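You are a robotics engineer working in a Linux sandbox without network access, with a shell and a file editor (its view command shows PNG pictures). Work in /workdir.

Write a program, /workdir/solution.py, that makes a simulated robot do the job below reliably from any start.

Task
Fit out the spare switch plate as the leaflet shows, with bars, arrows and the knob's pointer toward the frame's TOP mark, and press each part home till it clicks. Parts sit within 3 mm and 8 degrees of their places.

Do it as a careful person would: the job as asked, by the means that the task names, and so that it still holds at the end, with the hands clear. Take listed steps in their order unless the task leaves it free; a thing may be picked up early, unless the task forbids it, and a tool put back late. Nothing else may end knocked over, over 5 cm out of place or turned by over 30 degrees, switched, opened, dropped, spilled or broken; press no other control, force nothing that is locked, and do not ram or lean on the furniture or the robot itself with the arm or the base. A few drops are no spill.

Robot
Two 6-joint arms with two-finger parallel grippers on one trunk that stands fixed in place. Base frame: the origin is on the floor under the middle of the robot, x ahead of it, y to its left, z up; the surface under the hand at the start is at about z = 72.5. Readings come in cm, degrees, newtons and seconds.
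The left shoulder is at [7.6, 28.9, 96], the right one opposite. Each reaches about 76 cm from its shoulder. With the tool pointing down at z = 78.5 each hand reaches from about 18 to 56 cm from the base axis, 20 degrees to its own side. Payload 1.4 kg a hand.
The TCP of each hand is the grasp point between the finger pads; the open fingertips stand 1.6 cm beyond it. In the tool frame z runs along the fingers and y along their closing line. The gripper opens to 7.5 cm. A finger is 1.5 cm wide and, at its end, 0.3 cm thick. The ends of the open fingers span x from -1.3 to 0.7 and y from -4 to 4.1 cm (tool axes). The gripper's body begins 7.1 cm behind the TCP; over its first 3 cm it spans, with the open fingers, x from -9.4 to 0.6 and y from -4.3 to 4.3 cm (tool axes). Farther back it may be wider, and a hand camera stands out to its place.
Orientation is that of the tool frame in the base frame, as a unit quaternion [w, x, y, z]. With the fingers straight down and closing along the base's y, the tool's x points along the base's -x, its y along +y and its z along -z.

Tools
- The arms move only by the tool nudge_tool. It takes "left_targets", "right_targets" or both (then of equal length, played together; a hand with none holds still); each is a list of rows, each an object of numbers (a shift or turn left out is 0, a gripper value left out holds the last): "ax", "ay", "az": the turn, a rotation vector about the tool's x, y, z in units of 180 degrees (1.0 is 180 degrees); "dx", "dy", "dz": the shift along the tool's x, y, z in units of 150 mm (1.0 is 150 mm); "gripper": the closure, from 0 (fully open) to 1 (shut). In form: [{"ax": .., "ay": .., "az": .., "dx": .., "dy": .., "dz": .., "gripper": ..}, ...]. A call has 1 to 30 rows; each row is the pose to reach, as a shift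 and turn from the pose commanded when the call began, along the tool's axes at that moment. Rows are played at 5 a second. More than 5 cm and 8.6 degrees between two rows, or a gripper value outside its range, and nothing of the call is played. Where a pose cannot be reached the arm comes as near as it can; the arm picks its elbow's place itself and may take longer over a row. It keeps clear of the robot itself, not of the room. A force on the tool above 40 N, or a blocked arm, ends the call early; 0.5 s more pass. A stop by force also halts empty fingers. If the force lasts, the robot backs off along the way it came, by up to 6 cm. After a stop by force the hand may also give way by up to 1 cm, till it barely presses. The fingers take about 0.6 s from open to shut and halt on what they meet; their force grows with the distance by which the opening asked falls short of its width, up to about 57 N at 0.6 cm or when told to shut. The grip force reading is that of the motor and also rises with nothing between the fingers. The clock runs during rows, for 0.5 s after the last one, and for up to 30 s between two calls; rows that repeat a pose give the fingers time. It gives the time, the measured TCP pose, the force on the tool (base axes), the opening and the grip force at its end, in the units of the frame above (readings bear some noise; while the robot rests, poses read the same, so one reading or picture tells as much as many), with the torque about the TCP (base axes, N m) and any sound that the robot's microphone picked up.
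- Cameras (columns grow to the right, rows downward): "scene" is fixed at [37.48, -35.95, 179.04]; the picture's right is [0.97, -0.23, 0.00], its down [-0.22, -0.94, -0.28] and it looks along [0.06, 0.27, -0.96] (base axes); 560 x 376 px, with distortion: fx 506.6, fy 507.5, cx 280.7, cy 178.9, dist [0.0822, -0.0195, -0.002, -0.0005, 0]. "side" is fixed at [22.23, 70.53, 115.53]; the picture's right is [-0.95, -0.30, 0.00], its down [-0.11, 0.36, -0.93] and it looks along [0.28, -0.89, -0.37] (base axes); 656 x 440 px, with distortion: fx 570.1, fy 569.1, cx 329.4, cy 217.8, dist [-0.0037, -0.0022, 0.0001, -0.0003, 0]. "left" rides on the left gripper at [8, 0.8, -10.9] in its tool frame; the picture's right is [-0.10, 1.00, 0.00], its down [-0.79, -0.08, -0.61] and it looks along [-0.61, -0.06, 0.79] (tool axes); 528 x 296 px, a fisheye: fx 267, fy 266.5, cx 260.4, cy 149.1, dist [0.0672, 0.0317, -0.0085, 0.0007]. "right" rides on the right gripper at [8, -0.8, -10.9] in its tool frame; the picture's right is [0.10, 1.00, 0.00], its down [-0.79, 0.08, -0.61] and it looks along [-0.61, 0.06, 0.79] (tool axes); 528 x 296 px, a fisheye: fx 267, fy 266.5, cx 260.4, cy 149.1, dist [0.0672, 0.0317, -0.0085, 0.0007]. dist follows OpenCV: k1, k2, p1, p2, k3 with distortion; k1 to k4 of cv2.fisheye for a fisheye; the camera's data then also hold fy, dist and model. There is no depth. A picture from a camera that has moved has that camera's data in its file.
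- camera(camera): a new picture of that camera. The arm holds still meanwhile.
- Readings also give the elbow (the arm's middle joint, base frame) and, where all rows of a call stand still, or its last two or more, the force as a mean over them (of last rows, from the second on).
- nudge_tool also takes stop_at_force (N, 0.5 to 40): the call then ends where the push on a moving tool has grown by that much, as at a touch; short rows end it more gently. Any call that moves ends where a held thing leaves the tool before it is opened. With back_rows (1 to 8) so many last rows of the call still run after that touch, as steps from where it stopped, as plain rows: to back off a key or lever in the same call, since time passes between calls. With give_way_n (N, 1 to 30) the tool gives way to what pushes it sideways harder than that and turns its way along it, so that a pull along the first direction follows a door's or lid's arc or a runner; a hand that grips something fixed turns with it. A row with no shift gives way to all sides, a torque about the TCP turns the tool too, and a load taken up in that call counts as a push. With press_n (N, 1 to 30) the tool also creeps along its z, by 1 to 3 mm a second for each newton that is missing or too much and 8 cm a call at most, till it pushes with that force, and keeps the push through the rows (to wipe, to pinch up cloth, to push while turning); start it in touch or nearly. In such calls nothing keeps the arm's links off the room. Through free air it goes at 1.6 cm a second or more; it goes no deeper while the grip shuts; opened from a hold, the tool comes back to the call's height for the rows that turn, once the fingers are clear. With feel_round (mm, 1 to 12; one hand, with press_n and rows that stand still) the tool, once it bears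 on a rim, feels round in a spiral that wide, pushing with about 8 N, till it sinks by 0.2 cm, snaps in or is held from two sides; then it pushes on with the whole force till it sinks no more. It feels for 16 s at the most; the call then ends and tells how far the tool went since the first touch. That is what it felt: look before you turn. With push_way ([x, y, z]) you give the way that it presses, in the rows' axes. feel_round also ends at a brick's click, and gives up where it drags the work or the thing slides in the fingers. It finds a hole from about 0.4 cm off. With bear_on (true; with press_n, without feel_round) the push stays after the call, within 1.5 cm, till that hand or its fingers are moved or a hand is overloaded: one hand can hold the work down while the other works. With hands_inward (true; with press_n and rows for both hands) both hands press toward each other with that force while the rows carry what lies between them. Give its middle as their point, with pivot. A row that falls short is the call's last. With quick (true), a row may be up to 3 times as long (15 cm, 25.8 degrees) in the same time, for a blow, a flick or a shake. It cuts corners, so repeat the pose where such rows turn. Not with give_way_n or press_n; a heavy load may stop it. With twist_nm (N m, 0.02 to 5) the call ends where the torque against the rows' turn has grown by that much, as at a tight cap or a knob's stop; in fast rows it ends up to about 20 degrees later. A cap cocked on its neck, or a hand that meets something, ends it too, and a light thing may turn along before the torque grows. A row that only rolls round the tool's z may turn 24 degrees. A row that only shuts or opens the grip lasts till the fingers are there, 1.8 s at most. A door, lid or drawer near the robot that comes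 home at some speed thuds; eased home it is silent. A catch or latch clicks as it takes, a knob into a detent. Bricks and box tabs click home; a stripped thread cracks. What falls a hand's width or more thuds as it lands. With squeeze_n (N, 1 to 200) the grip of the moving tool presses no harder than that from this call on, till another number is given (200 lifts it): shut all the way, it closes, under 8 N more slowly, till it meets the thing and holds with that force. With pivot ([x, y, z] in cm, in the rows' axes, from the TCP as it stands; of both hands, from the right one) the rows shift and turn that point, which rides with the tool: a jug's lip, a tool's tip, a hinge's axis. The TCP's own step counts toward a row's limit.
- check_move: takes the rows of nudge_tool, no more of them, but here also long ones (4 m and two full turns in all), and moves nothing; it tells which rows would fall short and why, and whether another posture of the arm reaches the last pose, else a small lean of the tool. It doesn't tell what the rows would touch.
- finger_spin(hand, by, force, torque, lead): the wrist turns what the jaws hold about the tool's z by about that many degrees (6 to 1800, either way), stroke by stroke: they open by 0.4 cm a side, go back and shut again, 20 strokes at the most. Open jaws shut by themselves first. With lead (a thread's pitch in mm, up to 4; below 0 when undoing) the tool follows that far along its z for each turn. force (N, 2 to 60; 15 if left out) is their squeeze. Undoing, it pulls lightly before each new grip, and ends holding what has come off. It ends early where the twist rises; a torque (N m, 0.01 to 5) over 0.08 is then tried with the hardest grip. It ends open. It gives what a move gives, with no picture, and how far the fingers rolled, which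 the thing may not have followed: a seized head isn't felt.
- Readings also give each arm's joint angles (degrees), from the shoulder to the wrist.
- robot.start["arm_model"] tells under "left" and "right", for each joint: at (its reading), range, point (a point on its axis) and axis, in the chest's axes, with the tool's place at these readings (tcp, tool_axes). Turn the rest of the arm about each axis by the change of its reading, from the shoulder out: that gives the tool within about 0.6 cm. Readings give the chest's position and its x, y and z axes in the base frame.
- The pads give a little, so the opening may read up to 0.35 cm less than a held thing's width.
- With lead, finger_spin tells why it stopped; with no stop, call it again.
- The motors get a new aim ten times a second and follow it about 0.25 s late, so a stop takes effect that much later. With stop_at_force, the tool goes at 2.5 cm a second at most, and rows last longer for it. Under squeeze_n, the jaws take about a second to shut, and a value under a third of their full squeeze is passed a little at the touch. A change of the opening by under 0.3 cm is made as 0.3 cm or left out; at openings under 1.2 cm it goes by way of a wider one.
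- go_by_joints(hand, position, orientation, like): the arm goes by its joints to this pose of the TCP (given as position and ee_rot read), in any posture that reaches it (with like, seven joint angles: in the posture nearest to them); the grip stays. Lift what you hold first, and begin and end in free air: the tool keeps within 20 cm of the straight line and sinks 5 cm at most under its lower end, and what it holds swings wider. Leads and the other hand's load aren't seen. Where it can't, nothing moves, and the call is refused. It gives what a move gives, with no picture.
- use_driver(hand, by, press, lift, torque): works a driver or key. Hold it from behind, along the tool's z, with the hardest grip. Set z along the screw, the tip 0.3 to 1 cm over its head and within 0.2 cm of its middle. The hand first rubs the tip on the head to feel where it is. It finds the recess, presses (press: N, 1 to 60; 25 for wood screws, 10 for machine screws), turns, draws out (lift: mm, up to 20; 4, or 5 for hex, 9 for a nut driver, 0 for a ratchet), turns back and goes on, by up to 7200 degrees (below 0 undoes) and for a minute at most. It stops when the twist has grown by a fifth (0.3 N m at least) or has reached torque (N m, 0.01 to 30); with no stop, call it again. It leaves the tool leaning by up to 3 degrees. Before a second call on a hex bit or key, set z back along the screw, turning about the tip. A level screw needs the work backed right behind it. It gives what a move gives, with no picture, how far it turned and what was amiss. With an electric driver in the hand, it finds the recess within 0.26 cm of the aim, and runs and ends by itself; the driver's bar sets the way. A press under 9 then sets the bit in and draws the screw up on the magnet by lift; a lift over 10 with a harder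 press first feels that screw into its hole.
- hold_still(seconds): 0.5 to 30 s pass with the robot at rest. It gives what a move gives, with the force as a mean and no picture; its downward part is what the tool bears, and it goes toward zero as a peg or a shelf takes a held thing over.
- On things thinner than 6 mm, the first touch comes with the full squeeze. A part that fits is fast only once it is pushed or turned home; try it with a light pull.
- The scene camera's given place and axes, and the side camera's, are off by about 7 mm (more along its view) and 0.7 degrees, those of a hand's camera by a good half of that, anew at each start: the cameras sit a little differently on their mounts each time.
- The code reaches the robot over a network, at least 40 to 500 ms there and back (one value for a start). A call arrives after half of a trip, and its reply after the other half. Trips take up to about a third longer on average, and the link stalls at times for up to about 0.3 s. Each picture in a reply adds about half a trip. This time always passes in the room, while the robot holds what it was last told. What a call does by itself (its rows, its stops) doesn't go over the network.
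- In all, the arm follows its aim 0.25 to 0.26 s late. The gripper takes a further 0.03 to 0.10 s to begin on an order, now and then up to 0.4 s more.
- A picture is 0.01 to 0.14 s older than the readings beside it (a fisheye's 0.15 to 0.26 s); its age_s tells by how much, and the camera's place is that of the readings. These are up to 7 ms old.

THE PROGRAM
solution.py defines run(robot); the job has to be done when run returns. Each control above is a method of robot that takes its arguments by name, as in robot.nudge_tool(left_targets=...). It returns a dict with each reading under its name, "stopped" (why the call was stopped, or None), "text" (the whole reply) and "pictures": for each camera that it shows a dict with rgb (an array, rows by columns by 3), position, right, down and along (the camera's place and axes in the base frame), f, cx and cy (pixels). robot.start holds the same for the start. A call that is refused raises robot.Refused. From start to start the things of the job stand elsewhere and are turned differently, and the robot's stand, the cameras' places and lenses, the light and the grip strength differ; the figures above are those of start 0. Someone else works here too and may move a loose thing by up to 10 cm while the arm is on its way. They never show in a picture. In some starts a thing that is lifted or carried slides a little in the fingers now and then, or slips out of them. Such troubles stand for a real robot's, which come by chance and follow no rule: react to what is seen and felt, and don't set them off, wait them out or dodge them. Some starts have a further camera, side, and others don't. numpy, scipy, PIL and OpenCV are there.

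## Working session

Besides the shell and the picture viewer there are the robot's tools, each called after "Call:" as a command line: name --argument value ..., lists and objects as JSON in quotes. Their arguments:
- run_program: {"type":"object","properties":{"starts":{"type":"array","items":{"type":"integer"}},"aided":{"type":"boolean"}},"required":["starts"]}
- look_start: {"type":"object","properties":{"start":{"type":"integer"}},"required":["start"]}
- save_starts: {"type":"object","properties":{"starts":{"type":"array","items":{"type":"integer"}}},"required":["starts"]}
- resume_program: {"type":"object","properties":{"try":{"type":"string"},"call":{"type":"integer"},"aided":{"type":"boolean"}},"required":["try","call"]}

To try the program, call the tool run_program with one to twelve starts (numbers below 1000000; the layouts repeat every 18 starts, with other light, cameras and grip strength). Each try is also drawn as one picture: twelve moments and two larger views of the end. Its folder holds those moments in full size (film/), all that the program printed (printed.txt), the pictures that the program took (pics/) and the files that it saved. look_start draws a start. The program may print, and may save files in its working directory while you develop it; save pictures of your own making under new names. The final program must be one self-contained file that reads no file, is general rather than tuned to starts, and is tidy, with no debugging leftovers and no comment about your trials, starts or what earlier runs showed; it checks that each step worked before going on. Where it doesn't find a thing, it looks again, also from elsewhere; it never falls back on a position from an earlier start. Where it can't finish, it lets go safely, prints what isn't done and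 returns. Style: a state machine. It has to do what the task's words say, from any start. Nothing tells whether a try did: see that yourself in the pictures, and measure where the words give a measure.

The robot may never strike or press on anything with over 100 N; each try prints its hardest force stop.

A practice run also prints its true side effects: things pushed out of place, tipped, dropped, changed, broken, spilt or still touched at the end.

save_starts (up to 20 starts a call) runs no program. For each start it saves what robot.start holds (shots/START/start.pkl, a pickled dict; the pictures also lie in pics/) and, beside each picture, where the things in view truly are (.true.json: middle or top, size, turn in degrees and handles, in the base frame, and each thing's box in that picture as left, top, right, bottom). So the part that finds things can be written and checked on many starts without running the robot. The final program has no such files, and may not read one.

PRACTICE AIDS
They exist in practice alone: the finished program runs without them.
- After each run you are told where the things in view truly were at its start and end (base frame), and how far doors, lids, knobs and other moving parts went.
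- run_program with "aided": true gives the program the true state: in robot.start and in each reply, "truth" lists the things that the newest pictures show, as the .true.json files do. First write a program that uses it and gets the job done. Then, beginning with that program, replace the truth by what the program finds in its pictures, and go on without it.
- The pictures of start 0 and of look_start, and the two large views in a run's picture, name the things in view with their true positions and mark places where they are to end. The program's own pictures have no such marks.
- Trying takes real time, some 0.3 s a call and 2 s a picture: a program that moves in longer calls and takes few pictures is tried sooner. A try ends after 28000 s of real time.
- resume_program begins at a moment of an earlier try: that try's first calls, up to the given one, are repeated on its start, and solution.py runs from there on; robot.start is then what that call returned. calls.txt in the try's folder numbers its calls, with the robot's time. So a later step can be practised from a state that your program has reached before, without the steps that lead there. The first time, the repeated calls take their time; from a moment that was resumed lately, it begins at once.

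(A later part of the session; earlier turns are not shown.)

Call:
run_program --starts '[18,19,22]'

```text
start 18: the program ran to its end; ended at 1400 s after 693 calls; force stops 0; side effects: none; picture: runs/028_start18/film.png
truly, at the start (base frame, cm): socket module middle [68.8, -11.0, 74.1], turned -146.0 degrees; fan regulator middle [50.2, 25.2, 74.5], turned 58.0 degrees; blank module middle [50.5, -18.2, 73.5], turned 106.0 degrees; blue switch module middle [31.9, -9.7, 73.5], turned 118.0 degrees; blue barred rocker middle [61.3, -34.3, 74.6], turned -75.0 degrees; yellow switch module middle [59.7, -16.2, 73.5], turned -145.0 degrees; yellow barred rocker middle [58.5, -24.3, 74.6], turned -75.0 degrees; red switch module middle [37.6, -25.4, 73.5], turned -12.0 degrees; red barred rocker middle [59.9, -29.3, 74.6], turned -75.0 degrees; regulator knob middle [39.6, -0.6, 73.2], turned -130.0 degrees; socket guard middle [47.3, -36.2, 73.6], turned -168.0 degrees; plate cover middle [63.3, 7.1, 75.7], turned -81.0 degrees; cream towel middle [61.4, -58.7, 74.3], its own corners [[50.8, -63.3, 73.0], [59.9, -66.4, 73.0], [73.3, -70.0, 72.9], [52.8, -59.1, 78.2]], 32% lying open
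truly, at the end (base frame, cm): socket module middle [48.0, 14.5, 75.7], turned -90.0 degrees; fan regulator middle [48.0, 7.8, 76.2], turned -90.0 degrees; blank module middle [48.0, -0.1, 75.7], turned -90.0 degrees; blue switch module middle [48.0, 11.2, 75.9], turned -90.0 degrees; blue barred rocker middle [48.0, 11.2, 77.7], turned -89.0 degrees; yellow switch module middle [48.0, 4.4, 75.9], turned -90.0 degrees; yellow barred rocker middle [48.0, 4.4, 77.7], turned -90.0 degrees; red switch module middle [48.0, 2.2, 75.9], turned -90.0 degrees; red barred rocker middle [48.0, 2.2, 77.7], turned -90.0 degrees; regulator knob middle [48.0, 7.8, 78.1], turned -85.0 degrees; socket guard middle [48.0, 14.5, 77.7], turned -88.0 degrees; plate cover middle [48.0, 7.8, 76.9], turned -90.0 degrees
r', 0.49, 43), ('red rocker', 0.68, 60)]
    camera [ 0.02  0.02  0.06  0.1  -0.07 -0.01]
[651 t=1304 cpu=106] knob grasp
    pick left 2.36 [-48.26  54.97  77.97  45.32  -0.41  78.  ] [0.05 0.   0.45] [-0.  0. -1.]
    settle [ 0.01  0.02 -0.12]
    observe knob [('knob', 0.86)]
    around [('frame', 0.0, 0), ('regulator', 0.0, 0), ('yellow switch', 0.0, 0), ('red switch', 0.0, 0), ('blank', 1.0, 33), ('cover', 0.82, 119), ('yellow rocker', 0.0, 0), ('red rocker', 1.0, 12)]
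    camera [ 0.02 -0.02  0.1  -0.12 -0.09  0.02]
    settle [-0.01 -0.05 -0.01]
    gripped [-0.05  0.03  0.01] 2.28
[659 t=1332 cpu=108] knob carry
    held [0.83, 0.83] [-0.11  0.   -0.04  0.19  0.85 -0.08] 2.28
    held [0.64, 0.55] [-0.01 -0.    0.01  0.32  0.26 -0.16] 2.28
[662 t=1335 cpu=109] knob gauge
    bearing [0.84] 353
    watch True 0.88 73 [(1.0, 41), (0.7, 20), (1.0, 107), (0.78, 129), (0.33, 24), (0.93, 30)]
    settle [ 0.14 -0.07  0.25]
    bearing [0.78, 0.78] 390
    watch True 0.75 71 [(1.0, 30), (1.0, 20), (0.89, 19), (1.0, 100), (0.6, 146), (1.0, 6), (0.44, 27), (0.86, 44)]
    bearing [0.85] 325
    watch True 0.63 68 [(1.0, 5), (1.0, 19), (1.0, 96), (0.76, 118), (1.0, 17), (0.52, 23), (0.87, 46)]
    seen [ 0.06  0.74  0.81  0.62 -0.39  0.12] [3.9, -2.3, 2.0]
[668 t=1345 cpu=110] knob insert
    bearing [0.86] 349
    watch True 0.65 69 [(0.95, 44), (1.0, 20), (1.0, 103), (0.78, 129), (0.46, 26), (1.0, 27)]
    settle [-0.03 -0.04 -0.04]
    bearing [0.76, 0.77, 0.79] 409
    watch True 0.75 73 [(1.0, 18), (1.0, 30), (0.85, 20), (1.0, 101), (0.65, 140), (1.0, 5), (0.44, 27), (0.84, 50)]
    hover [-0.11  0.07 -0.05  0.19  0.08  0.06]
    on [ 0.1   0.66  0.78 -3.32 -0.24 -0.01] [4.1, -1.9, 2.2]
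    bearing [0.85] 345
    watch True 0.54 67 [(1.0, 6), (1.0, 18), (1.0, 82), (0.76, 119), (1.0, 25), (0.11, 18), (0.91, 47)]
    seen [-0.06  0.01  0.1  -0.18 -0.23  0.31] [-2.9, 2.6, 2.8]
[679 t=1374 cpu=112] knob press
    tips left [-30.87  53.48  65.31  55.28  -7.49  58.84]
    bearing [0.85] 389
    inspect knob 0.78 0.69 106 [-0.08  0.03  0.1  -0.18  1.46  2.99]
    press 5 [48.06  7.4  78.68] [3.0, -1.1, 4.2] 0
    press 11 [48.    7.44 78.5 ] [-6.8, 3.3, 8.5] 0
    ODD 686 {'heard': 'snap'}
    press 16 [48.01  7.48 78.29] [-1.9, 1.5, 14.5] 1
[688 t=1387 cpu=113] knob check
    bearing [0.88] 476
    inspect knob 0.95 0.85 98 [-0.06  0.01 -0.13  0.45  3.35  2.12]
[690 t=1390 cpu=114] knob choose
[690 t=1390 cpu=114] None finish
The switch plate is fitted out.

start 19: the program ran to its end; ended at 848 s after 459 calls; force stops 0; side effects: none; picture: runs/028_start19/film.png
truly, at the start (base frame, cm): socket module middle [40.5, -20.4, 74.1], turned 91.0 degrees; fan regulator middle [43.8, 22.1, 74.5], turned -97.0 degrees; blank module middle [45.6, -42.3, 73.5], turned -137.0 degrees; blue switch module middle [47.0, -12.3, 73.5], turned 58.0 degrees; blue barred rocker middle [66.0, -40.7, 74.6], turned -77.0 degrees; yellow switch module middle [49.6, -28.4, 73.5], turned 82.0 degrees; yellow barred rocker middle [63.6, -30.6, 74.6], turned -77.0 degrees; red switch module middle [61.8, -21.1, 73.5], turned -140.0 degrees; red barred rocker middle [64.8, -35.7, 74.6], turned -77.0 degrees; regulator knob middle [37.2, 1.1, 73.2], turned -98.0 degrees; socket guard middle [54.5, -15.0, 73.6], turned 136.0 degrees; plate cover middle [66.7, -0.4, 75.7], turned -92.0 degrees
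truly, at the end (base frame, cm): socket module middle [53.0, 9.6, 75.7], turned -90.0 degrees; fan regulator middle [53.0, 2.8, 76.2], turned -90.0 degrees; blank module middle [45.6, -42.3, 73.5], turned -137.0 degrees; blue switch module middle [47.0, -12.3, 73.5], turned 58.0 degrees; blue barred rocker middle [66.0, -40.7, 74.6], turned -77.0 degrees; yellow switch module middle [49.6, -28.4, 73.5], turned 82.0 degrees; yellow barred rocker middle [63.6, -30.6, 74.6], turned -77.0 degrees; red switch module middle [61.8, -21.1, 73.5], turned -140.0 degrees; red barred rocker middle [64.8, -35.7, 74.6], turned -77.0 degrees; regulator knob middle [37.2, 1.1, 73.2], turned -98.0 degrees; socket guard middle [54.5, -15.0, 73.6], turned 136.0 degrees; plate cover middle [66.7, -0.4, 75.7], turned -92.0 degrees
1
[121 t=214 cpu=21] regulator check
    bearing [0.27, 0.38, 0.38, 0.38] 487
    inspect regulator 0.85 0.79 95 [ 0.21  0.47  0.46  0.4   0.28 -0.34]
    bearing [0.23, 0.31, 0.31, 0.31] 529
    inspect regulator 0.51 0.57 120 [ 0.06 -0.06  0.46  0.09 -2.11  0.37]
[125 t=218 cpu=24] regulator survey
    recheck blank:0.56/0.01 blank:0.57/0.03 blank:0.57/0.03 yellow switch:0.78/0.03
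[131 t=231 cpu=27] regulator sweep
regulator: it is not to be found
[168 t=301 cpu=47] regulator recover
[168 t=301 cpu=47] regulator survey
    recheck blank:0.57/0.04 blank:0.58/0.0 blank:0.6/0.02 yellow switch:0.76/0.03
[174 t=310 cpu=50] regulator sweep
regulator: it is not to be found
[211 t=380 cpu=69] regulator recover
[211 t=380 cpu=69] regulator survey
    recheck blank:0.59/0.05 blank:0.59/0.03 blank:0.6/0.03 yellow rocker:0.77/0.01
[217 t=389 cpu=73] regulator sweep
regulator: it is not to be found
[254 t=459 cpu=93] regulator recover
[254 t=459 cpu=93] regulator survey
    recheck blank:0.6/0.02 blank:0.6/0.02 blank:0.66/0.04 yellow switch:0.75/0.02
[260 t=468 cpu=96] regulator sweep
    regulator 0.5212834856354001
[297 t=539 cpu=117] regulator look
    observe regulator [('regulator', 0.11), ('regulator', 0.08), ('blank', 0.11), ('knob', 0.05)]
[299 t=542 cpu=118] regulator survey
    recheck blank:0.56/0.02 blank:0.58/0.01 blank:0.6/0.04 yellow switch:0.78/0.04
[305 t=552 cpu=121] regulator sweep
regulator: it is not to be found
[342 t=623 cpu=142] regulator recover
[342 t=623 cpu=142] regulator survey
    recheck blank:0.56/0.02 blank:0.6/0.01 blank:0.61/0.04 yellow switch:0.79/0.02
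[348 t=632 cpu=146] regulator sweep
    regulator 0.5146592466919511
[370 t=671 cpu=160] regulator look
    observe regulator [('regulator', 0.23), ('regulator', 0.23), ('blank', 0.35), ('knob', 0.33)]
    around [('cover', 0.53, 410), ('frame', 0.49, 543), ('socket', 0.89, 125)]
    camera [ 0.04 -0.02  0.11 -0.1  -0.34 -0.02]
[373 t=686 cpu=162] regulator survey
    recheck blank:0.29/0.32 yellow switch:0.76/0.03 yellow rocker:0.77/0.01 red rocker:0.78/0.01
    blank 0.8383031646298691
[379 t=699 cpu=166] regulator sweep
regulator: it is not to be found
[416 t=768 cpu=185] regulator recover
[416 t=768 cpu=185] regulator survey
    recheck yellow rocker:0.77/0.02 yellow switch:0.78/0.02 yellow rocker:0.79/0.01 yellow rocker:0.8/0.02
[422 t=778 cpu=189] regulator sweep
regulator: it is not to be found
[459 t=848 cpu=209] regulator recover
[459 t=848 cpu=209] regulator survey
STOPPED

start 22: the program ran to its end; ended at 1651 s after 809 calls; force stops 0; side effects: none; picture: runs/028_start22/film.png
truly, at the start (base frame, cm): socket module middle [45.4, -14.7, 74.1], turned -114.0 degrees; fan regulator middle [49.7, 22.7, 74.5], turned -161.0 degrees; blank module middle [37.5, -31.6, 73.5], turned -94.0 degrees; blue switch module middle [67.2, -12.5, 73.5], turned -43.0 degrees; blue barred rocker middle [67.4, -36.6, 74.6], turned -97.0 degrees; yellow switch module middle [48.0, -30.7, 73.5], turned 150.0 degrees; yellow barred rocker middle [68.6, -26.3, 74.6], turned -97.0 degrees; red switch module middle [33.3, -12.1, 73.5], turned -28.0 degrees; red barred rocker middle [68.0, -31.4, 74.6], turned -97.0 degrees; regulator knob middle [55.8, 18.4, 73.2], turned -14.0 degrees; socket guard middle [33.3, -40.6, 73.6], turned -178.0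 degrees; plate cover middle [62.1, 7.4, 75.7], turned -96.0 degrees; cover rest middle [62.1, 7.4, 73.9], turned -96.0 degrees; rocker board middle [68.0, -31.4, 73.5], turned -97.0 degrees
truly, at the end (base frame, cm): socket module middle [48.0, 9.5, 75.7], turned -90.0 degrees; fan regulator middle [48.0, 2.8, 76.2], turned -90.0 degrees; blank module middle [48.0, -5.1, 75.7], turned -90.0 degrees; blue switch module middle [48.0, 6.2, 75.9], turned 90.0 degrees; blue barred rocker middle [48.0, 6.2, 77.7], turned -90.0 degrees; yellow switch module middle [48.0, -0.6, 75.9], turned -90.0 degrees; yellow barred rocker middle [48.0, -0.6, 77.7], turned -90.0 degrees; red switch module middle [48.0, -2.8, 75.9], turned -90.0 degrees; red barred rocker middle [48.0, -2.8, 77.7], turned -91.0 degrees; regulator knob middle [48.0, 2.8, 78.1], turned -91.0 degrees; socket guard middle [48.0, 9.5, 77.7], turned -88.0 degrees; plate cover middle [48.0, 2.8, 76.9], turned -90.0 degrees
9  65.23  57.95  54.79  -2.21 -98.81] [-0.01  0.05  0.45] [ 0. -0. -1.]
    settle [ 0.07 -0.02  0.17]
    observe knob [('knob', 0.87)]
    around [('rest', 0.31, 129), ('frame', 0.25, 4), ('socket', 0.0, 0), ('cover', 0.99, 72)]
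    camera [ 0.04 -0.02  0.11 -0.03 -0.17  0.01]
    settle [-0.09  0.06 -0.22]
    settle [ 0.01 -0.04  0.08]
    gripped [ 0.04 -0.   -0.08] 2.3
[775 t=1576 cpu=163] knob carry
    held [0.85, 0.87] [ 0.07  0.    0.1  -0.17  1.68  0.05] 2.3
    held [0.45, 0.45] [0.02 0.   0.01 0.26 0.03 0.23] 2.3
[778 t=1580 cpu=164] knob gauge
    bearing [0.8] 1063
    watch True 0.73 84 [(0.78, 89), (0.57, 51), (0.84, 31), (0.68, 28), (0.83, 391), (0.85, 109), (0.84, 97), (0.73, 155), (0.9, 110)]
    settle [-0.06  0.02 -0.13]
    bearing [0.76, 0.75, 0.76, 0.75] 1062
    watch True 0.62 77 [(0.73, 96), (0.55, 51), (0.86, 7), (0.77, 57), (0.75, 385), (0.84, 88), (0.95, 113), (0.77, 149), (0.86, 113)]
    bearing [0.77, 0.77, 0.79] 959
    watch True 0.64 83 [(0.77, 99), (0.57, 51), (1.0, 30), (0.85, 27), (0.73, 404), (0.85, 75), (0.92, 110), (0.71, 143), (0.9, 114)]
    seen [ 0.08 -0.44  0.84  0.26 -0.06  0.09] [-10.5, 4.8, 2.6]
[784 t=1594 cpu=168] knob insert
    bearing [0.78, 0.77, 0.78, 0.79] 1085
    watch True 0.79 81 [(0.7, 92), (0.42, 53), (0.96, 23), (1.0, 7), (0.72, 57), (0.78, 393), (0.86, 92), (0.87, 114), (0.74, 149), (0.91, 105)]
    settle [-0.04 -0.08  0.11]
    bearing [0.79] 947
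    watch True 0.68 79 [(0.72, 99), (0.44, 64), (1.0, 4), (0.84, 57), (0.79, 386), (0.82, 91), (0.87, 112), (0.72, 145), (0.91, 105)]
    hover [-0.01 -0.05 -0.11 -0.2  -0.08 -0.29]
    on [ 0.04 -0.46  0.79  3.94 -0.28 -0.28] [-0.4, 0.3, 0.6]
    bearing [0.81] 1052
    watch True 0.86 83 [(0.65, 97), (0.89, 45), (1.0, 30), (0.93, 58), (0.75, 403), (0.88, 76), (0.93, 110), (0.7, 145), (0.9, 112)]
    seen [ 0.04 -0.01  0.16  1.13 -0.02 -0.39] [-7.3, 4.2, 0.6]
[795 t=1624 cpu=171] knob press
    tips left [-30.65  61.67  49.76  60.04   2.85 -43.2 ]
    bearing [0.69, 0.85] 816
    inspect knob 0.96 0.89 104 [ 0.03 -0.08  0.14 -0.31 -0.17 -1.16]
    press 5 [47.91  3.69 78.56] [-9.2, 5.9, 3.0] 0
    press 11 [47.89  3.71 78.44] [7.3, -4.0, 10.2] 0
    ODD 802 {'heard': 'snap'}
    press 16 [47.89  3.74 78.2 ] [-1.6, 2.3, 13.9] 1
[804 t=1638 cpu=173] knob check
    bearing [0.82] 929
    inspect knob 0.86 0.79 110 [ 0.   -0.12  0.17 -0.28 -0.41 -1.03]
[806 t=1640 cpu=174] knob choose
[806 t=1640 cpu=174] None finish
The switch plate is fitted out.
```

```bash
cd /workdir && ls runs | tail -4 && sed -n 1,140p runs/028_start19/printed.txt | cut -c1-220
```

```text
027_start0
028_start18
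028_start19
028_start22
[0 t=0 cpu=1] None calibrate
    full rest 0.9327718907603156
    frame 0.8458276688595023
    full board 0.7626802121001267
    guard 0.8558333464958093
    blue switch 0.8394738791037979
    yellow switch 0.7924902666859306
    red switch 0.8975926959068428
    red rocker 0.8024078174354204
    socket 0.9981762072609531
    regulator 0.8288274172860749
    blank 0.6030920766681892
    knob 0.9083655405044556
    bearing [0.25, 0.9] 495
    bearing [0.83] 521
    bearing [0.85] 645
    bearing [0.86] 554
    bearing [0.25, 0.94] 502
    bearing [0.86] 552
    bearing [0.94] 564
    bearing [0.91] 601
[32 t=55 cpu=5] None choose
[32 t=55 cpu=5] socket survey
    recheck blank:0.57/0.04 board:0.57/0.03 blank:0.59/0.03 board:0.6/0.02
    blue rocker 0.8946550795611213
    yellow rocker 0.7953109738422416
[35 t=62 cpu=6] socket look
    observe socket [('socket', 0.84), ('socket', 0.85), ('regulator', 0.48), ('blank', 0.23), ('knob', 0.16)]
    around [('blue switch', 0.94, 119)]
    camera [ 0.19  0.04  0.02  0.18 -0.46 -0.02]
[37 t=66 cpu=8] socket grasp
    pick right 4.47 [ 22.45  35.98 110.27  31.     1.89 -69.96] [0.05 0.   1.99] [-0.  0. -1.]
    settle [ 0.1  -0.03  0.14]
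    observe socket [('socket', 0.89)]
    around [('blue switch', 0.97, 58)]
    camera [-0.    0.03 -0.09  0.16 -0.03  0.03]
    settle [-0.02 -0.04 -0.1 ]
    gripped [0.04 0.02 0.1 ] 4.45
[44 t=85 cpu=9] socket carry
    held [0.94, 0.93] [-0.08 -0.    0.08 -0.28  0.18 -0.24] 4.45
    held [0.68, 0.68] [ 0.01 -0.   -0.01  0.59  0.09  0.23] 4.45
[47 t=88 cpu=10] socket set_down
[52 t=95 cpu=10] socket look
    observe socket [('socket', 0.85), ('socket', 0.6), ('regulator', 0.52), ('blank', 0.13), ('knob', 0.15)]
    around []
    camera [ 0.02  0.   -0.06  0.05 -0.14  0.  ]
[54 t=96 cpu=12] socket grasp
    pick left 4.47 [-57.46  62.83  59.55  62.23   0.2   96.72] [-0.05 -0.    1.99] [ 0.  0. -1.]
    settle [-0.02  0.03  0.1 ]
    observe socket [('socket', 0.94)]
    around []
    camera [-0.04  0.08 -0.39  0.3   0.26  0.01]
    settle [-0.08  0.05 -0.21]
    gripped [-0.05 -0.08  0.21] 4.45
[63 t=124 cpu=13] socket carry
    held [0.9, 0.9] [-0.11  0.01 -0.   -0.04 -0.39 -0.24] 4.45
    held [0.62, 0.63] [-0.03 -0.    0.04  0.28  0.35  0.34] 4.45
[67 t=132 cpu=14] socket insert
    bearing [0.71, 0.83] 188
    watch True 0.75 204 [(0.86, 186)]
    settle [ 0.12 -0.11  0.09]
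    bearing [0.86] 203
    watch True 0.76 199 [(0.88, 203)]
    hover [-0.1  -0.13 -0.06 -0.34  0.31  0.13]
    on [ 0.31  0.31  2.5   4.71 -4.46  0.22] [0.4, -0.3, 1.3]
    bearing [0.88] 192
    watch True 0.6 134 [(0.9, 192)]
    seen [ 0.   -0.02  0.63  0.93 -0.57  0.21] [-12.1, 3.2, 1.5]
[76 t=146 cpu=14] socket press
    tips left [ -16.8    66.55   48.09   67.8    -7.2  -101.74]
    bearing [0.44, 0.88] 179
    inspect socket 0.91 0.86 192 [ 0.06  0.03  0.26  0.33 -0.99 -0.4 ]
    press 5 [53.74 10.27 77.23] [8.4, -3.4, 3.7] 0
    press 11 [53.6  10.23 77.12] [-3.8, 0.7, 10.3] 0
    press 16 [53.55 10.35 77.1 ] [-1.5, 0.0, 15.6] 0
    ODD 84 {'heard': 'snap'}
    press 20 [53.39 10.26 76.99] [2.2, -0.9, 19.6] 1
[86 t=159 cpu=15] socket check
    bearing [0.89] 190
    inspect socket 0.92 0.88 207 [ 0.06  0.02  0.1   0.09 -1.36 -0.34]
[88 t=160 cpu=16] socket choose
[88 t=160 cpu=16] regulator survey
    recheck blank:0.6/0.04 yellow switch:0.79/0.02 red rocker:0.8/0.01 yellow rocker:0.82/0.01
[89 t=160 cpu=16] regulator look
    observe regulator [('regulator', 0.86), ('regulator', 0.86), ('blank', 0.24), ('knob', 0.13)]
    around []
    camera [ 0.1   0.03  0.13  0.44 -0.3  -0.01]
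[91 t=164 cpu=17] regulator grasp
    pick left 4.47 [  0.81  47.79  94.12  44.8  -15.01 -77.21] [0.16 0.   2.  ] [ 0.26  0.   -0.97]
    settle [0.05 0.07 0.08]
    observe regulator [('regulator', 1.01)]
    around []
    camera [ 0.07  0.01  0.03  0.05 -0.15  0.01]
    settle [-0.02  0.06 -0.02]
    gripped [-0.06  0.03  0.  ] 4.41
[98 t=180 cpu=18] regulator carry
    held [0.88, 0.89] [-0.08 -0.01  0.25 -1.05  1.74 -0.08] 4.41
    held [0.62, 0.62] [ 0.03 -0.01 -0.02 -0.17 -0.33  0.2 ] 4.41
[101 t=183 cpu=19] regulator insert
    bearing [0.88] 347
    watch True 0.84 163 [(0.91, 211), (0.85, 136)]
    settle [ 0.13 -0.21  0.28]
    settle [-0.02  0.01  0.17]
    bearing [0.82] 371
    watch True 0.7 161 [(0.86, 175), (0.81, 196)]
    hover [ 0.02 -0.11 -0.19 -1.22  0.22  0.26]
    on [ 0.49  0.48  2.51  4.74 -4.84  0.23] [0.9, -0.6, 0.8]
    bearing [0.72, 0.73, 0.73, 0.74] 370
    watch True 0.71 111 [(0.76, 196), (0.7, 163)]
    seen [ 0.02 -0.04  0.91  0.93 -1.32 -0.15] [-11.1, 3.9, 1.3]
[111 t=201 cpu=20] regulator press
    tips left [ -21.36   71.11   41.19   66.37  -14.62 -107.08]
    bearing [0.3, 0.93] 389
    inspect regulator 0.8 0.74 99 [ 0.09  0.01  0.4  -0.44 -0.87  0.95]
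    press 5 [54.03  3.21 78.24] [-3.8, 1.3, 3.4] 0
    press 11 [53.89  3.29 78.18] [2.1, -2.1, 10.4] 0
    press 16 [53.79  3.34 78.05] [-7.3, 2.7, 15.5] 0
    ODD 119 {'heard': 'snap'}
    press 20 [53.7   3.5  77.93] [-0.6, -0.6, 17.6] 1
[121 t=214 cpu=21] regulator check
    bearing [0.27, 0.38, 0.38, 0.38] 487
    inspect regulator 0.85 0.79 95 [ 0.21  0.47  0.46  0.4   0.28 -0.34]
    bearing [0.23, 0.31, 0.31, 0.31] 529
    inspect regulator 0.51 0.57 120 [ 0.06 -0.06  0.46  0.09 -2.11  0.37]
[125 t=218 cpu=24] regulator survey
    recheck blank:0.56/0.01 blank:0.57/0.03 blank:0.57/0.03 yellow switch:0.78/0.03
[131 t=231 cpu=27] regulator sweep
regulator: it is not to be found
[168 t=301 cpu=47] regulator recover
[168 t=301 cpu=47] regulator survey
    recheck blank:0.57/0.04 blank:0.58/0.0 blank:0.6/0.02 yellow switch:0.76/0.03
[174 t=310 cpu=50] regulator sweep
regulator: it is not to be found
[211 t=380 cpu=69] regulator recover
[211 t=380 cpu=69] regulator survey
    recheck blank:0.59/0.05 blank:0.59/0.03 blank:0.6/0.03 yellow rocker:0.77/0.01
[217 t=389 cpu=73] regulator sweep
regulator: it is not to be found
[254 t=459 cpu=93] regulator recover
[254 t=459 cpu=93] regulator survey
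```

View /workdir/runs/028_start18/film.png

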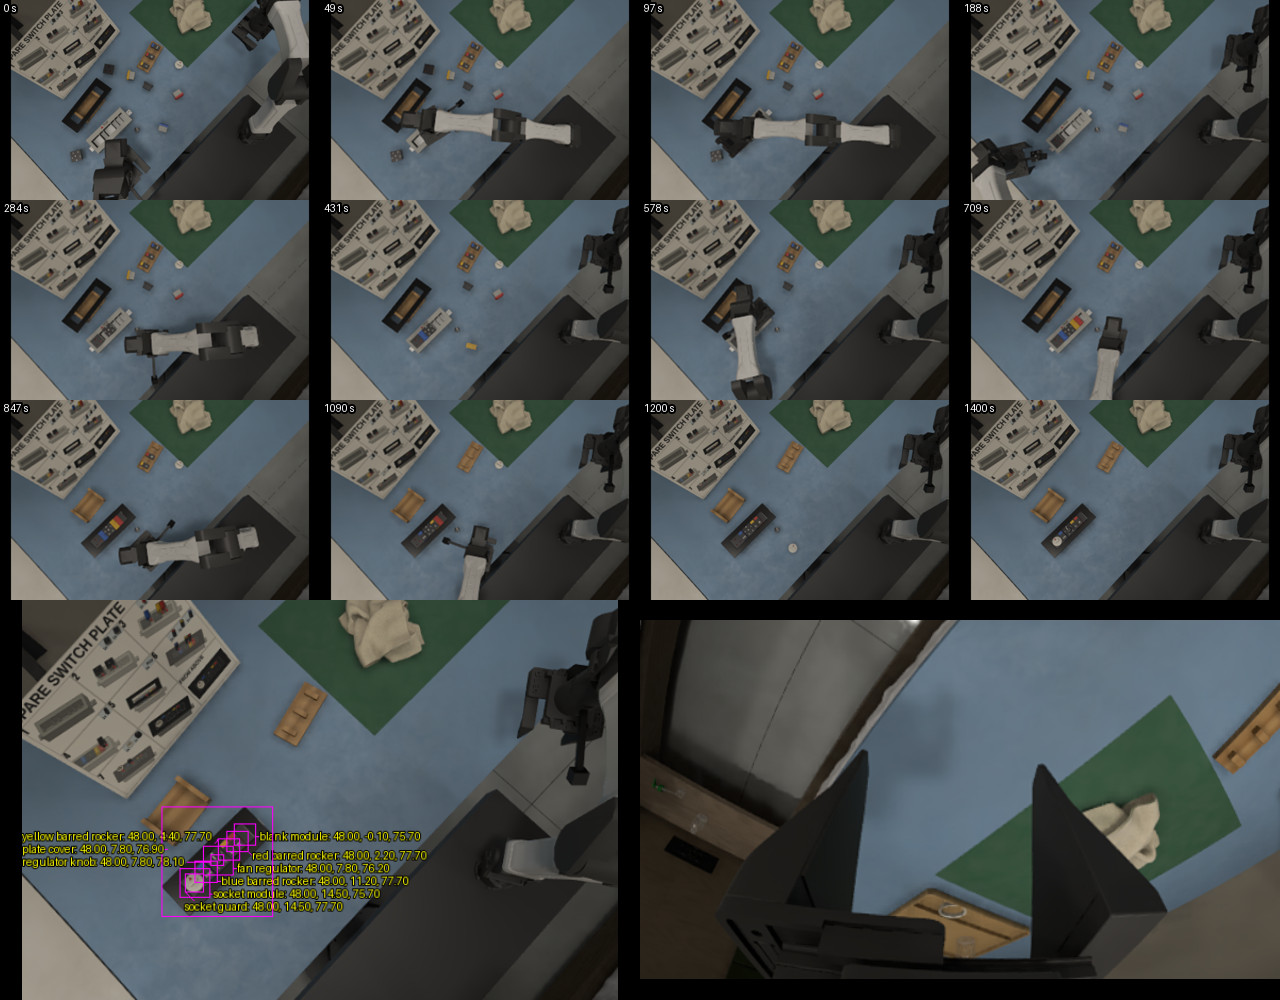

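```bash
cd /workdir && cat off.py mo.py && cat src/p2.py && ls runs/028_start19/pics | sed -n 25,45p
```

```text
"""offline replay: job,state=load('015',114)"""
import glob,json,os,sys,pickle
for f in sorted(glob.glob('/workdir/src/p*.py'))+['/workdir/x/rec.py']: exec(compile(open(f).read(),f,'exec'))
os.makedirs('/tmp/off',exist_ok=True); os.chdir('/tmp/off')
def load_pic(f):
    d=json.load(open(f[:-4]+'.json')); d['rgb']=cv2.imread(f)[...,::-1].copy(); return d
class Offline:
    class Refused(Exception): pass
    def __init__(s,run,n):
        s.dir=glob.glob(f'/workdir/runs/{run}*')[0]; s.log=pickle.load(open(s.dir+'/rec.pkl','rb'))
        s.base=min(int(os.path.basename(f)[:-4]) for f in glob.glob(s.dir+'/st/*.pkl'))
        cams=[i for i,e in enumerate(s.log) if e[0]=='camera']; files=sorted(glob.glob(s.dir+'/pics/*.png'),key=lambda f:int(os.path.basename(f).split('_')[0]))[-len(cams):]
        s.files=dict(zip(cams,files)); s.k=n-s.base; s.start=next(e[2] for e in s.log[:s.k][::-1]+s.log if 'left_position' in e[2])
    def nudge_tool(s,**kw):
        if s.k>=len(s.log): raise Stop
        if s.log[s.k][0]!='camera': s.k+=1
        return next(e[2] for e in s.log[:s.k][::-1] if 'left_position' in e[2])
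    def camera(s,camera):
        while s.log[s.k][0]!='camera': s.k+=1
        s.k+=1; assert s.log[s.k-1][1]['camera']==camera; return {'pictures':{camera:load_pic(s.files[s.k-1])}}
def load(run,n):
    r=Offline(run,n); job=Job(Recorder(r)); return job,restore(job,f'{r.dir}/st/{n}.pkl')
def at(run,n):
    """job ready to take the picture of call n"""
    d=glob.glob(f'/workdir/runs/{run}*')[0]; m=max(k for k in (int(os.path.basename(f)[:-4]) for f in glob.glob(d+'/st/*.pkl')) if k<n)
    job,_=load(run,m); r=job.bench.robot.r; r.k=n-1-r.base; job.bench.robot.n=n-1
    for a in job.bench.arms.values(): a.note(next(e[2] for e in r.log[:r.k][::-1]+[(0,0,r.start)] if 'left_position' in e[2])); a.aim=a.q
    return job,job.bench,job.bench.arms.get(r.log[r.k][1]['camera'])
def show(view,items,f='/workdir/v/o.jpg'): cv2.imwrite(f,overlay(view,items))
import sys,glob,cv2,numpy as np
d=glob.glob(f'runs/{sys.argv[1]}*')[0]; ims=[]
for a in sys.argv[2:]:
    if a[0]=='p':
        f=sorted(glob.glob(f'{d}/pics/*{a[1:]}_*.png'))[0]; im=cv2.imread(f); im=(np.clip(im/255*1.4,0,1)**.75*255).astype(np.uint8); im=cv2.resize(im,None,fx=2,fy=2,interpolation=cv2.INTER_CUBIC)[:470,150:900]
    else: im=cv2.imread(f'{d}/o{int(a):04d}.jpg')
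    if im is None: print('no',a); continue
    im=cv2.resize(im,(600,376),interpolation=cv2.INTER_AREA); cv2.putText(im,a,(5,22),0,.7,(0,255,255),2); ims.append(im)
while len(ims)%2 and len(ims)>1: ims.append(ims[0]*0)
cv2.imwrite('v/mo.jpg',np.vstack([np.hstack(ims[i:i+2]) for i in range(0,len(ims),2)]))


# ---------------------------------------------------------------- pictures and edges

class View:
    """A picture with its lens. T is the camera's pose, prior what is known of it; hidden marks what the robot covers."""

    def __init__(self, picture):
        self.image = np.asarray(picture['rgb'], np.float32)
        self.size = np.array(self.image.shape[1::-1])
        self.focal = np.array([picture['f'], picture.get('fy', picture['f'])])
        self.middle = np.array([picture['cx'], picture['cy']])
        self.dist = np.array(picture.get('dist', np.zeros(5)), float)
        self.fisheye = picture.get('model') == 'fisheye'
        axes = np.array([picture['right'], picture['down'], picture['along']], float).T
        self.T = pose(Rotation.from_matrix(axes).as_matrix(), picture['position'])
        self.hidden = np.zeros(self.image.shape[:2], np.uint8)
        self.tones = self.odds = self.prior = None

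    def project(self, X):
        """Pixels of points given in the camera's axes."""
        k = self.dist
        if self.fisheye:
            r = np.hypot(X[..., 0], X[..., 1]) + 1e-9
            a = np.minimum(np.arctan2(r, X[..., 2]), 1.5)
            b = a * a
            scale = a * (1 + b * (k[0] + b * (k[1] + b * (k[2] + b * k[3])))) / r
            return X[..., :2] * scale[..., None] * self.focal + self.middle
        x, y = np.moveaxis(np.clip(X[..., :2] / np.maximum(X[..., 2:], 1e-3), -1.3, 1.3), -1, 0)
        b = x * x + y * y
        gain = 1 + b * (k[0] + b * (k[1] + b * k[4]))
        bent = [x * gain + 2 * k[2] * x * y + k[3] * (b + 2 * x * x), y * gain + k[2] * (b + 2 * y * y) + 2 * k[3] * x * y]
        return np.stack(bent, -1) * self.focal + self.middle

    def pixels(self, points):
        return self.project(xf(inv(self.T), points))

    def rays(self, pixels):
        K = np.array([[self.focal[0], 0, self.middle[0]], [0, self.focal[1], self.middle[1]], [0, 0, 1]])
        undistort = cv2.fisheye.undistortPoints if self.fisheye else cv2.undistortPoints
        flat = undistort(np.asarray(pixels, float).reshape(-1, 1, 2), K, self.dist)[:, 0]
        return unit(np.c_[flat, np.ones(len(flat))])

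    def on_plane(self, pixels, z):
        rays = self.rays(pixels) @ self.T[:3, :3].T
        return self.T[:3, 3] + rays * ((z - self.T[2, 3]) / np.minimum(rays[:, 2], -0.02))[:, None]

    def shows(self, pixels, border=4):
        inside = ((pixels > border) & (pixels < self.size - 1 - border)).all(-1)
        u, v = np.moveaxis(np.clip(pixels, 0, self.size - 1).round().astype(int), -1, 0)
        return inside & (self.hidden[v, u] == 0)

    def colours(self, pixels):
        grid = np.atleast_3d(pixels).reshape(len(pixels), -1, 2).astype(np.float32)
        return cv2.remap(self.image, grid[..., 0], grid[..., 1], cv2.INTER_CUBIC, borderMode=cv2.BORDER_REPLICATE)

    def table_colour(self):
        """The colour of the bluest large surface in the work area."""
        pixels = self.pixels(np.mgrid[25:70:60j, -30:30:60j, TABLE:TABLE:1j].reshape(3, -1).T)
        colours = np.maximum(self.colours(pixels[self.shows(pixels)])[:, 0], 0)
        warmth = np.log((colours[:, 0] + 8) / (colours[:, 2] + 8))
        return np.median(colours[np.abs(warmth - np.percentile(warmth, 15)) < 0.08], axis=0)

    def sort_colours(self, table):
        """Gives each pixel its odds, from -1 to 1, of showing each material."""
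        self.tones = np.log((cv2.GaussianBlur(self.image, (0, 0), 0.6) + 8) / (table + 8)).astype(np.float32)
        r, g, b = np.moveaxis(self.tones, -1, 0)
        light, warmth, green = (r + g + b) / 3, r - b, g - (r + b) / 2
        grain = 0.04 + 0.04 * np.clip(-light, 0, 2)
        misses = [((light - np.clip(light, dark, bright)) / soft) ** 2 + ((warmth - np.clip(warmth, cold, warm)) / grain) ** 2
                  + ((green - base - slope * warmth) / (grain + 0.03 * np.abs(warmth))) ** 2
                  for dark, bright, soft, cold, warm, base, slope in MATERIALS.values()]
        self.odds = (2 * np.exp(-0.5 * np.array(misses)) - 1) * (self.hidden == 0)
        self.odds[:, [0, -1]] = self.odds[:, :, [0, -1]] = 0

    def outline(self, shape, T, grow):
        """Mask of the pixels that a shape covers, grown by some pixels."""
        mask = np.zeros_like(self.hidden)
        X = xf(inv(self.T) @ T, shape.edge)
        for k in range(len(shape.solids)):
            pixels = self.project(X[(shape.owner == k) & (X[:, 2] > 0.5)])
            if len(pixels) > 2:
                cv2.fillConvexPoly(mask, cv2.convexHull(pixels.round().astype(np.int32)), 1)
        return cv2.dilate(mask, np.ones((2 * grow + 1,) * 2, np.uint8))

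    def slopes(self, pixels, normals, reach):
        """Offsets along the normals, and how steeply the colour changes there."""
        offsets = np.arange(-reach - 2.5, reach + 2.51, 0.5)
        across = normals[:, ::-1] * [1, -1]
        profile = np.mean([self.colours((pixels + t * across)[:, None] + offsets[:, None] * normals[:, None])
                           for t in (-1.5, -0.5, 0.5, 1.5)], axis=0)
        x = np.arange(-4, 5) * 0.5
        kernel = x * np.exp(-x * x / 1.28)
        slope = cv2.filter2D(profile, -1, (kernel / (kernel @ x))[None].astype(np.float32))
        return offsets[4:-4], np.linalg.norm(slope[:, 4:-4], axis=2)

    def ridges(self):
        """For eight directions, how clearly each pixel lies on an edge that faces that way."""
        smooth = cv2.GaussianBlur(self.image, (0, 0), 0.9)
        du, dv = [cv2.Sobel(smooth, -1, *order, scale=0.125) for order in ((1, 0), (0, 1))]
        steep = np.array([np.linalg.norm(np.cos(a) * du + np.sin(a) * dv, axis=2) for a in np.arange(8) * np.pi / 8])
        clear = np.maximum(steep - 2 * np.roll(steep, 4, axis=0) - 1, 0) / (cv2.dilate(steep.max(0), np.ones((3, 3))) + 4)
        return np.array([cv2.GaussianBlur(layer, (0, 0), 1.0) for layer in clear]) * (self.hidden == 0)

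    def edges(self, pixels, normals, reach):
        """Offset and strength of the likeliest edge along each normal."""
        offsets, steep = self.slopes(pixels, normals, reach)
        peak = (steep[:, 1:-1] >= steep[:, :-2]) & (steep[:, 1:-1] > steep[:, 2:])
        j = (peak * np.sqrt(steep[:, 1:-1]) * np.exp(-0.75 * (offsets[1:-1] / reach) ** 2)).argmax(1) + 1
        rows = np.arange(len(pixels))
        a, b, c = steep[rows, j - 1], steep[rows, j], steep[rows, j + 1]
        found = peak[rows, j - 1]
        return offsets[j] + found * 0.25 * (a - c) / np.minimum(a - 2 * b + c, -1e-6), found * b


class Body:
    """A shape at a pose T. With a prior (information on a twist about a pivot) a fit may move it."""

    def __init__(self, shape, T, prior=None, pivot=None, held=False, measured=True):
        self.shape, self.T, self.prior, self.held, self.measured = shape, T, prior, held, measured
        self.start, self.pivot = T, pose(p=xf(T, shape.centre)) if pivot is None else pivot
        self.match, self.points = 0.0, 0

    def moved(self, T, angle=0):
        """The same body with the same prior at another pose, both turned about its z."""
        body = copy.copy(self)
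        body.T, body.start = T @ turn('z', angle), self.start @ turn('z', angle)
        return body


def first_hits(scene, rays):
    """Distance, body, material and face normal that each ray meets in a list of (shape, pose in the camera)."""
    depth, body, solid = np.full(len(rays), 1e9), np.full(len(rays), -1), np.zeros(len(rays), int)
    material, normal = np.zeros(len(rays), int), np.zeros((len(rays), 3))
    for i, (shape, T) in enumerate(scene):
        centre = xf(T, shape.centre)
        near = np.flatnonzero(centre @ centre - np.maximum(rays @ centre, 0) ** 2 < shape.radius ** 2)
        if len(near):
            t, k, n = shape.cast(inv(T)[:3, 3], rays[near] @ T[:3, :3])
            first = t < depth[near] - 1e-4
            near, k = near[first], k[first]
            depth[near], body[near], solid[near] = t[first], i, k
            material[near], normal[near] = shape.materials[k], n[first] @ T[:3, :3].T
    return depth, body, solid, material, normal


def visible_edges(view, scene, i, room=2.0):
    """Edge points of scene[i] that the picture shows clear of other edges, and the normals there."""
    shape, T = scene[i]
    facing = ((inv(T)[:3, 3] - shape.edge)[:, None] * shape.normals).sum(2) > 0
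    index = np.flatnonzero(facing.any(1))
    X = xf(T, shape.edge[index])
    distance = np.linalg.norm(X, axis=1)
    pixels = view.project(X)
    along = view.project(X + 0.01 * shape.along[index] @ T[:3, :3].T) - pixels
    keep = view.shows(pixels) & (X[:, 2] > 1) & (np.linalg.norm(along, axis=1) > 0.002 * view.focal[0] / distance)
    index, distance, pixels, normals = index[keep], distance[keep], pixels[keep], unit(along[keep])[:, ::-1] * [-1, 1]
    if not len(index) or not shape.solids:
        return index, normals
    offsets = np.array([-room, -0.15, 0.15, room])
    hits = first_hits(scene, view.rays((pixels + offsets[:, None, None] * normals).reshape(-1, 2)))
    depth, body, solid, material, normal = [hit.reshape((4, len(index)) + hit.shape[1:]) for hit in hits]
    pixel = distance / view.focal[0]

    def differ(a, b, parallel):
        step = np.abs(depth[a] - depth[b]) > 0.3 + 5 * pixel * abs(offsets[a] - offsets[b])
        bent = (normal[a] * normal[b]).sum(1) < parallel
        return (material[a] != material[b]) | (body[a] != body[b]) | ((body[a] >= 0) & (bent | step))

    own = (body == i) & (solid == shape.owner[index]) & (np.abs(depth - distance) < 0.1 + pixel)
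    keep = (own[1] | own[2]) & differ(1, 2, 0.85) & (depth[1:3].min(0) > distance - 0.25 - pixel)
    keep &= ~differ(0, 1, 0.5) & ~differ(2, 3, 0.5)
    return index[keep], normals[keep]


def edge_rows(view, X, normals):
    """How far the edges at the points X (camera axes) move along their normals with a twist of these points."""
    here = view.project(X)
    g = np.stack([((view.project(X + 0.001 * e) - here) * normals).sum(1) for e in np.eye(3)], 1) / 0.001
    return np.c_[g, np.cross(X, g)]


def adjoint(T):
    """Takes a twist about T's origin, in T's axes, to the axes in which T is given."""
    R, p = T[:3, :3], T[:3, 3]
    return np.block([[R, np.cross(p, R.T).T], [np.zeros((3, 3)), R]])


def fit(view, bodies, camera_prior=None, reaches=(5, 3, 2, 1.5), guess=None):
    """Moves the camera and the free bodies till their edges lie on the picture's. Held bodies ride with the camera.

    Each body is left with the share of its edges that were found. Returns what the picture tells of the camera's pose.
    """
    free = [body for body in bodies if body.prior is not None]
    start = view.T
    prior = np.zeros((6 + 6 * len(free),) * 2)
    for k, information in enumerate([1e10 * np.eye(6) if camera_prior is None else camera_prior] + [b.prior for b in free]):
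        prior[6 * k:6 * k + 6, 6 * k:6 * k + 6] = information
    x = np.zeros(len(prior))
    if guess is not None:
        view.T, x[:6] = guess, between(start, guess)
    for k, body in enumerate(free, 1):
        x[6 * k:6 * k + 6] = between(body.pivot, body.T @ inv(body.start) @ body.pivot)

    def to_camera(body):
        return inv(start if body.held else view.T)

    for reach in reaches:
        scene = [(body.shape, to_camera(body) @ body.T) for body in bodies]
        found = []
        for i, body in enumerate(bodies):
            body.match, body.points = 0.0, 0
            index, normals = visible_edges(view, scene, i) if body.measured else ([], [])
            if len(index) > 3:
                pixels = view.project(xf(scene[i][1], body.shape.edge[index]))
                offset, strength = view.edges(pixels, normals, reach)
                weight = np.clip((strength - 2.5) / 10, 0, 1) ** 2
                found.append((body, body.shape.edge[index], pixels + offset[:, None] * normals, normals, weight))
        for scale in (0.7 * reach, 0.4 * reach, 0.3 * reach):
            H, b = np.zeros_like(prior), np.zeros(len(x))
            for body, points, targets, normals, weight in found:
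                X = xf(to_camera(body) @ body.T, points)
                error = ((targets - view.project(X)) * normals).sum(1)
                rows, J = edge_rows(view, X, normals), np.zeros((len(X), len(x)))
                if not body.held:
                    J[:, :6] = -rows
                w = weight / (1 + (error / scale) ** 2) ** 2 / 0.6 ** 2
                if body.prior is not None:
                    k = 6 + 6 * free.index(body)
                    J[:, k:k + 6] = rows @ adjoint(to_camera(body) @ body.pivot @ pose(p=x[k:k + 3]))
                H, b = H + J.T @ (w[:, None] * J), b + J.T @ (w * error)
                body.match, body.points = np.mean((np.abs(error) < 0.8) & (weight > 0.01)), len(X)
            x += np.linalg.solve(H + prior, b - prior @ x)
            view.T = start @ twist(x[:6])
            for k, body in enumerate(free, 1):
                body.T = body.pivot @ twist(x[6 * k:6 * k + 6]) @ inv(body.pivot) @ body.start
    for body in bodies:
        if body.held:
            body.T = view.T @ inv(start) @ body.T
    return H[:6, :6] - H[:6, 6:] @ np.linalg.solve((H + prior)[6:, 6:], H[6:, :6])
023_left.json
023_left.png
026_left.json
026_left.png
028_left.json
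028_left.png
033_right.json
033_right.png
035_right.json
035_right.png
038_right.json
038_right.png
040_right.json
040_right.png
041_scene.json
041_scene.png
044_scene.json
044_scene.png
046_right.json
046_right.png
050_right.json
```

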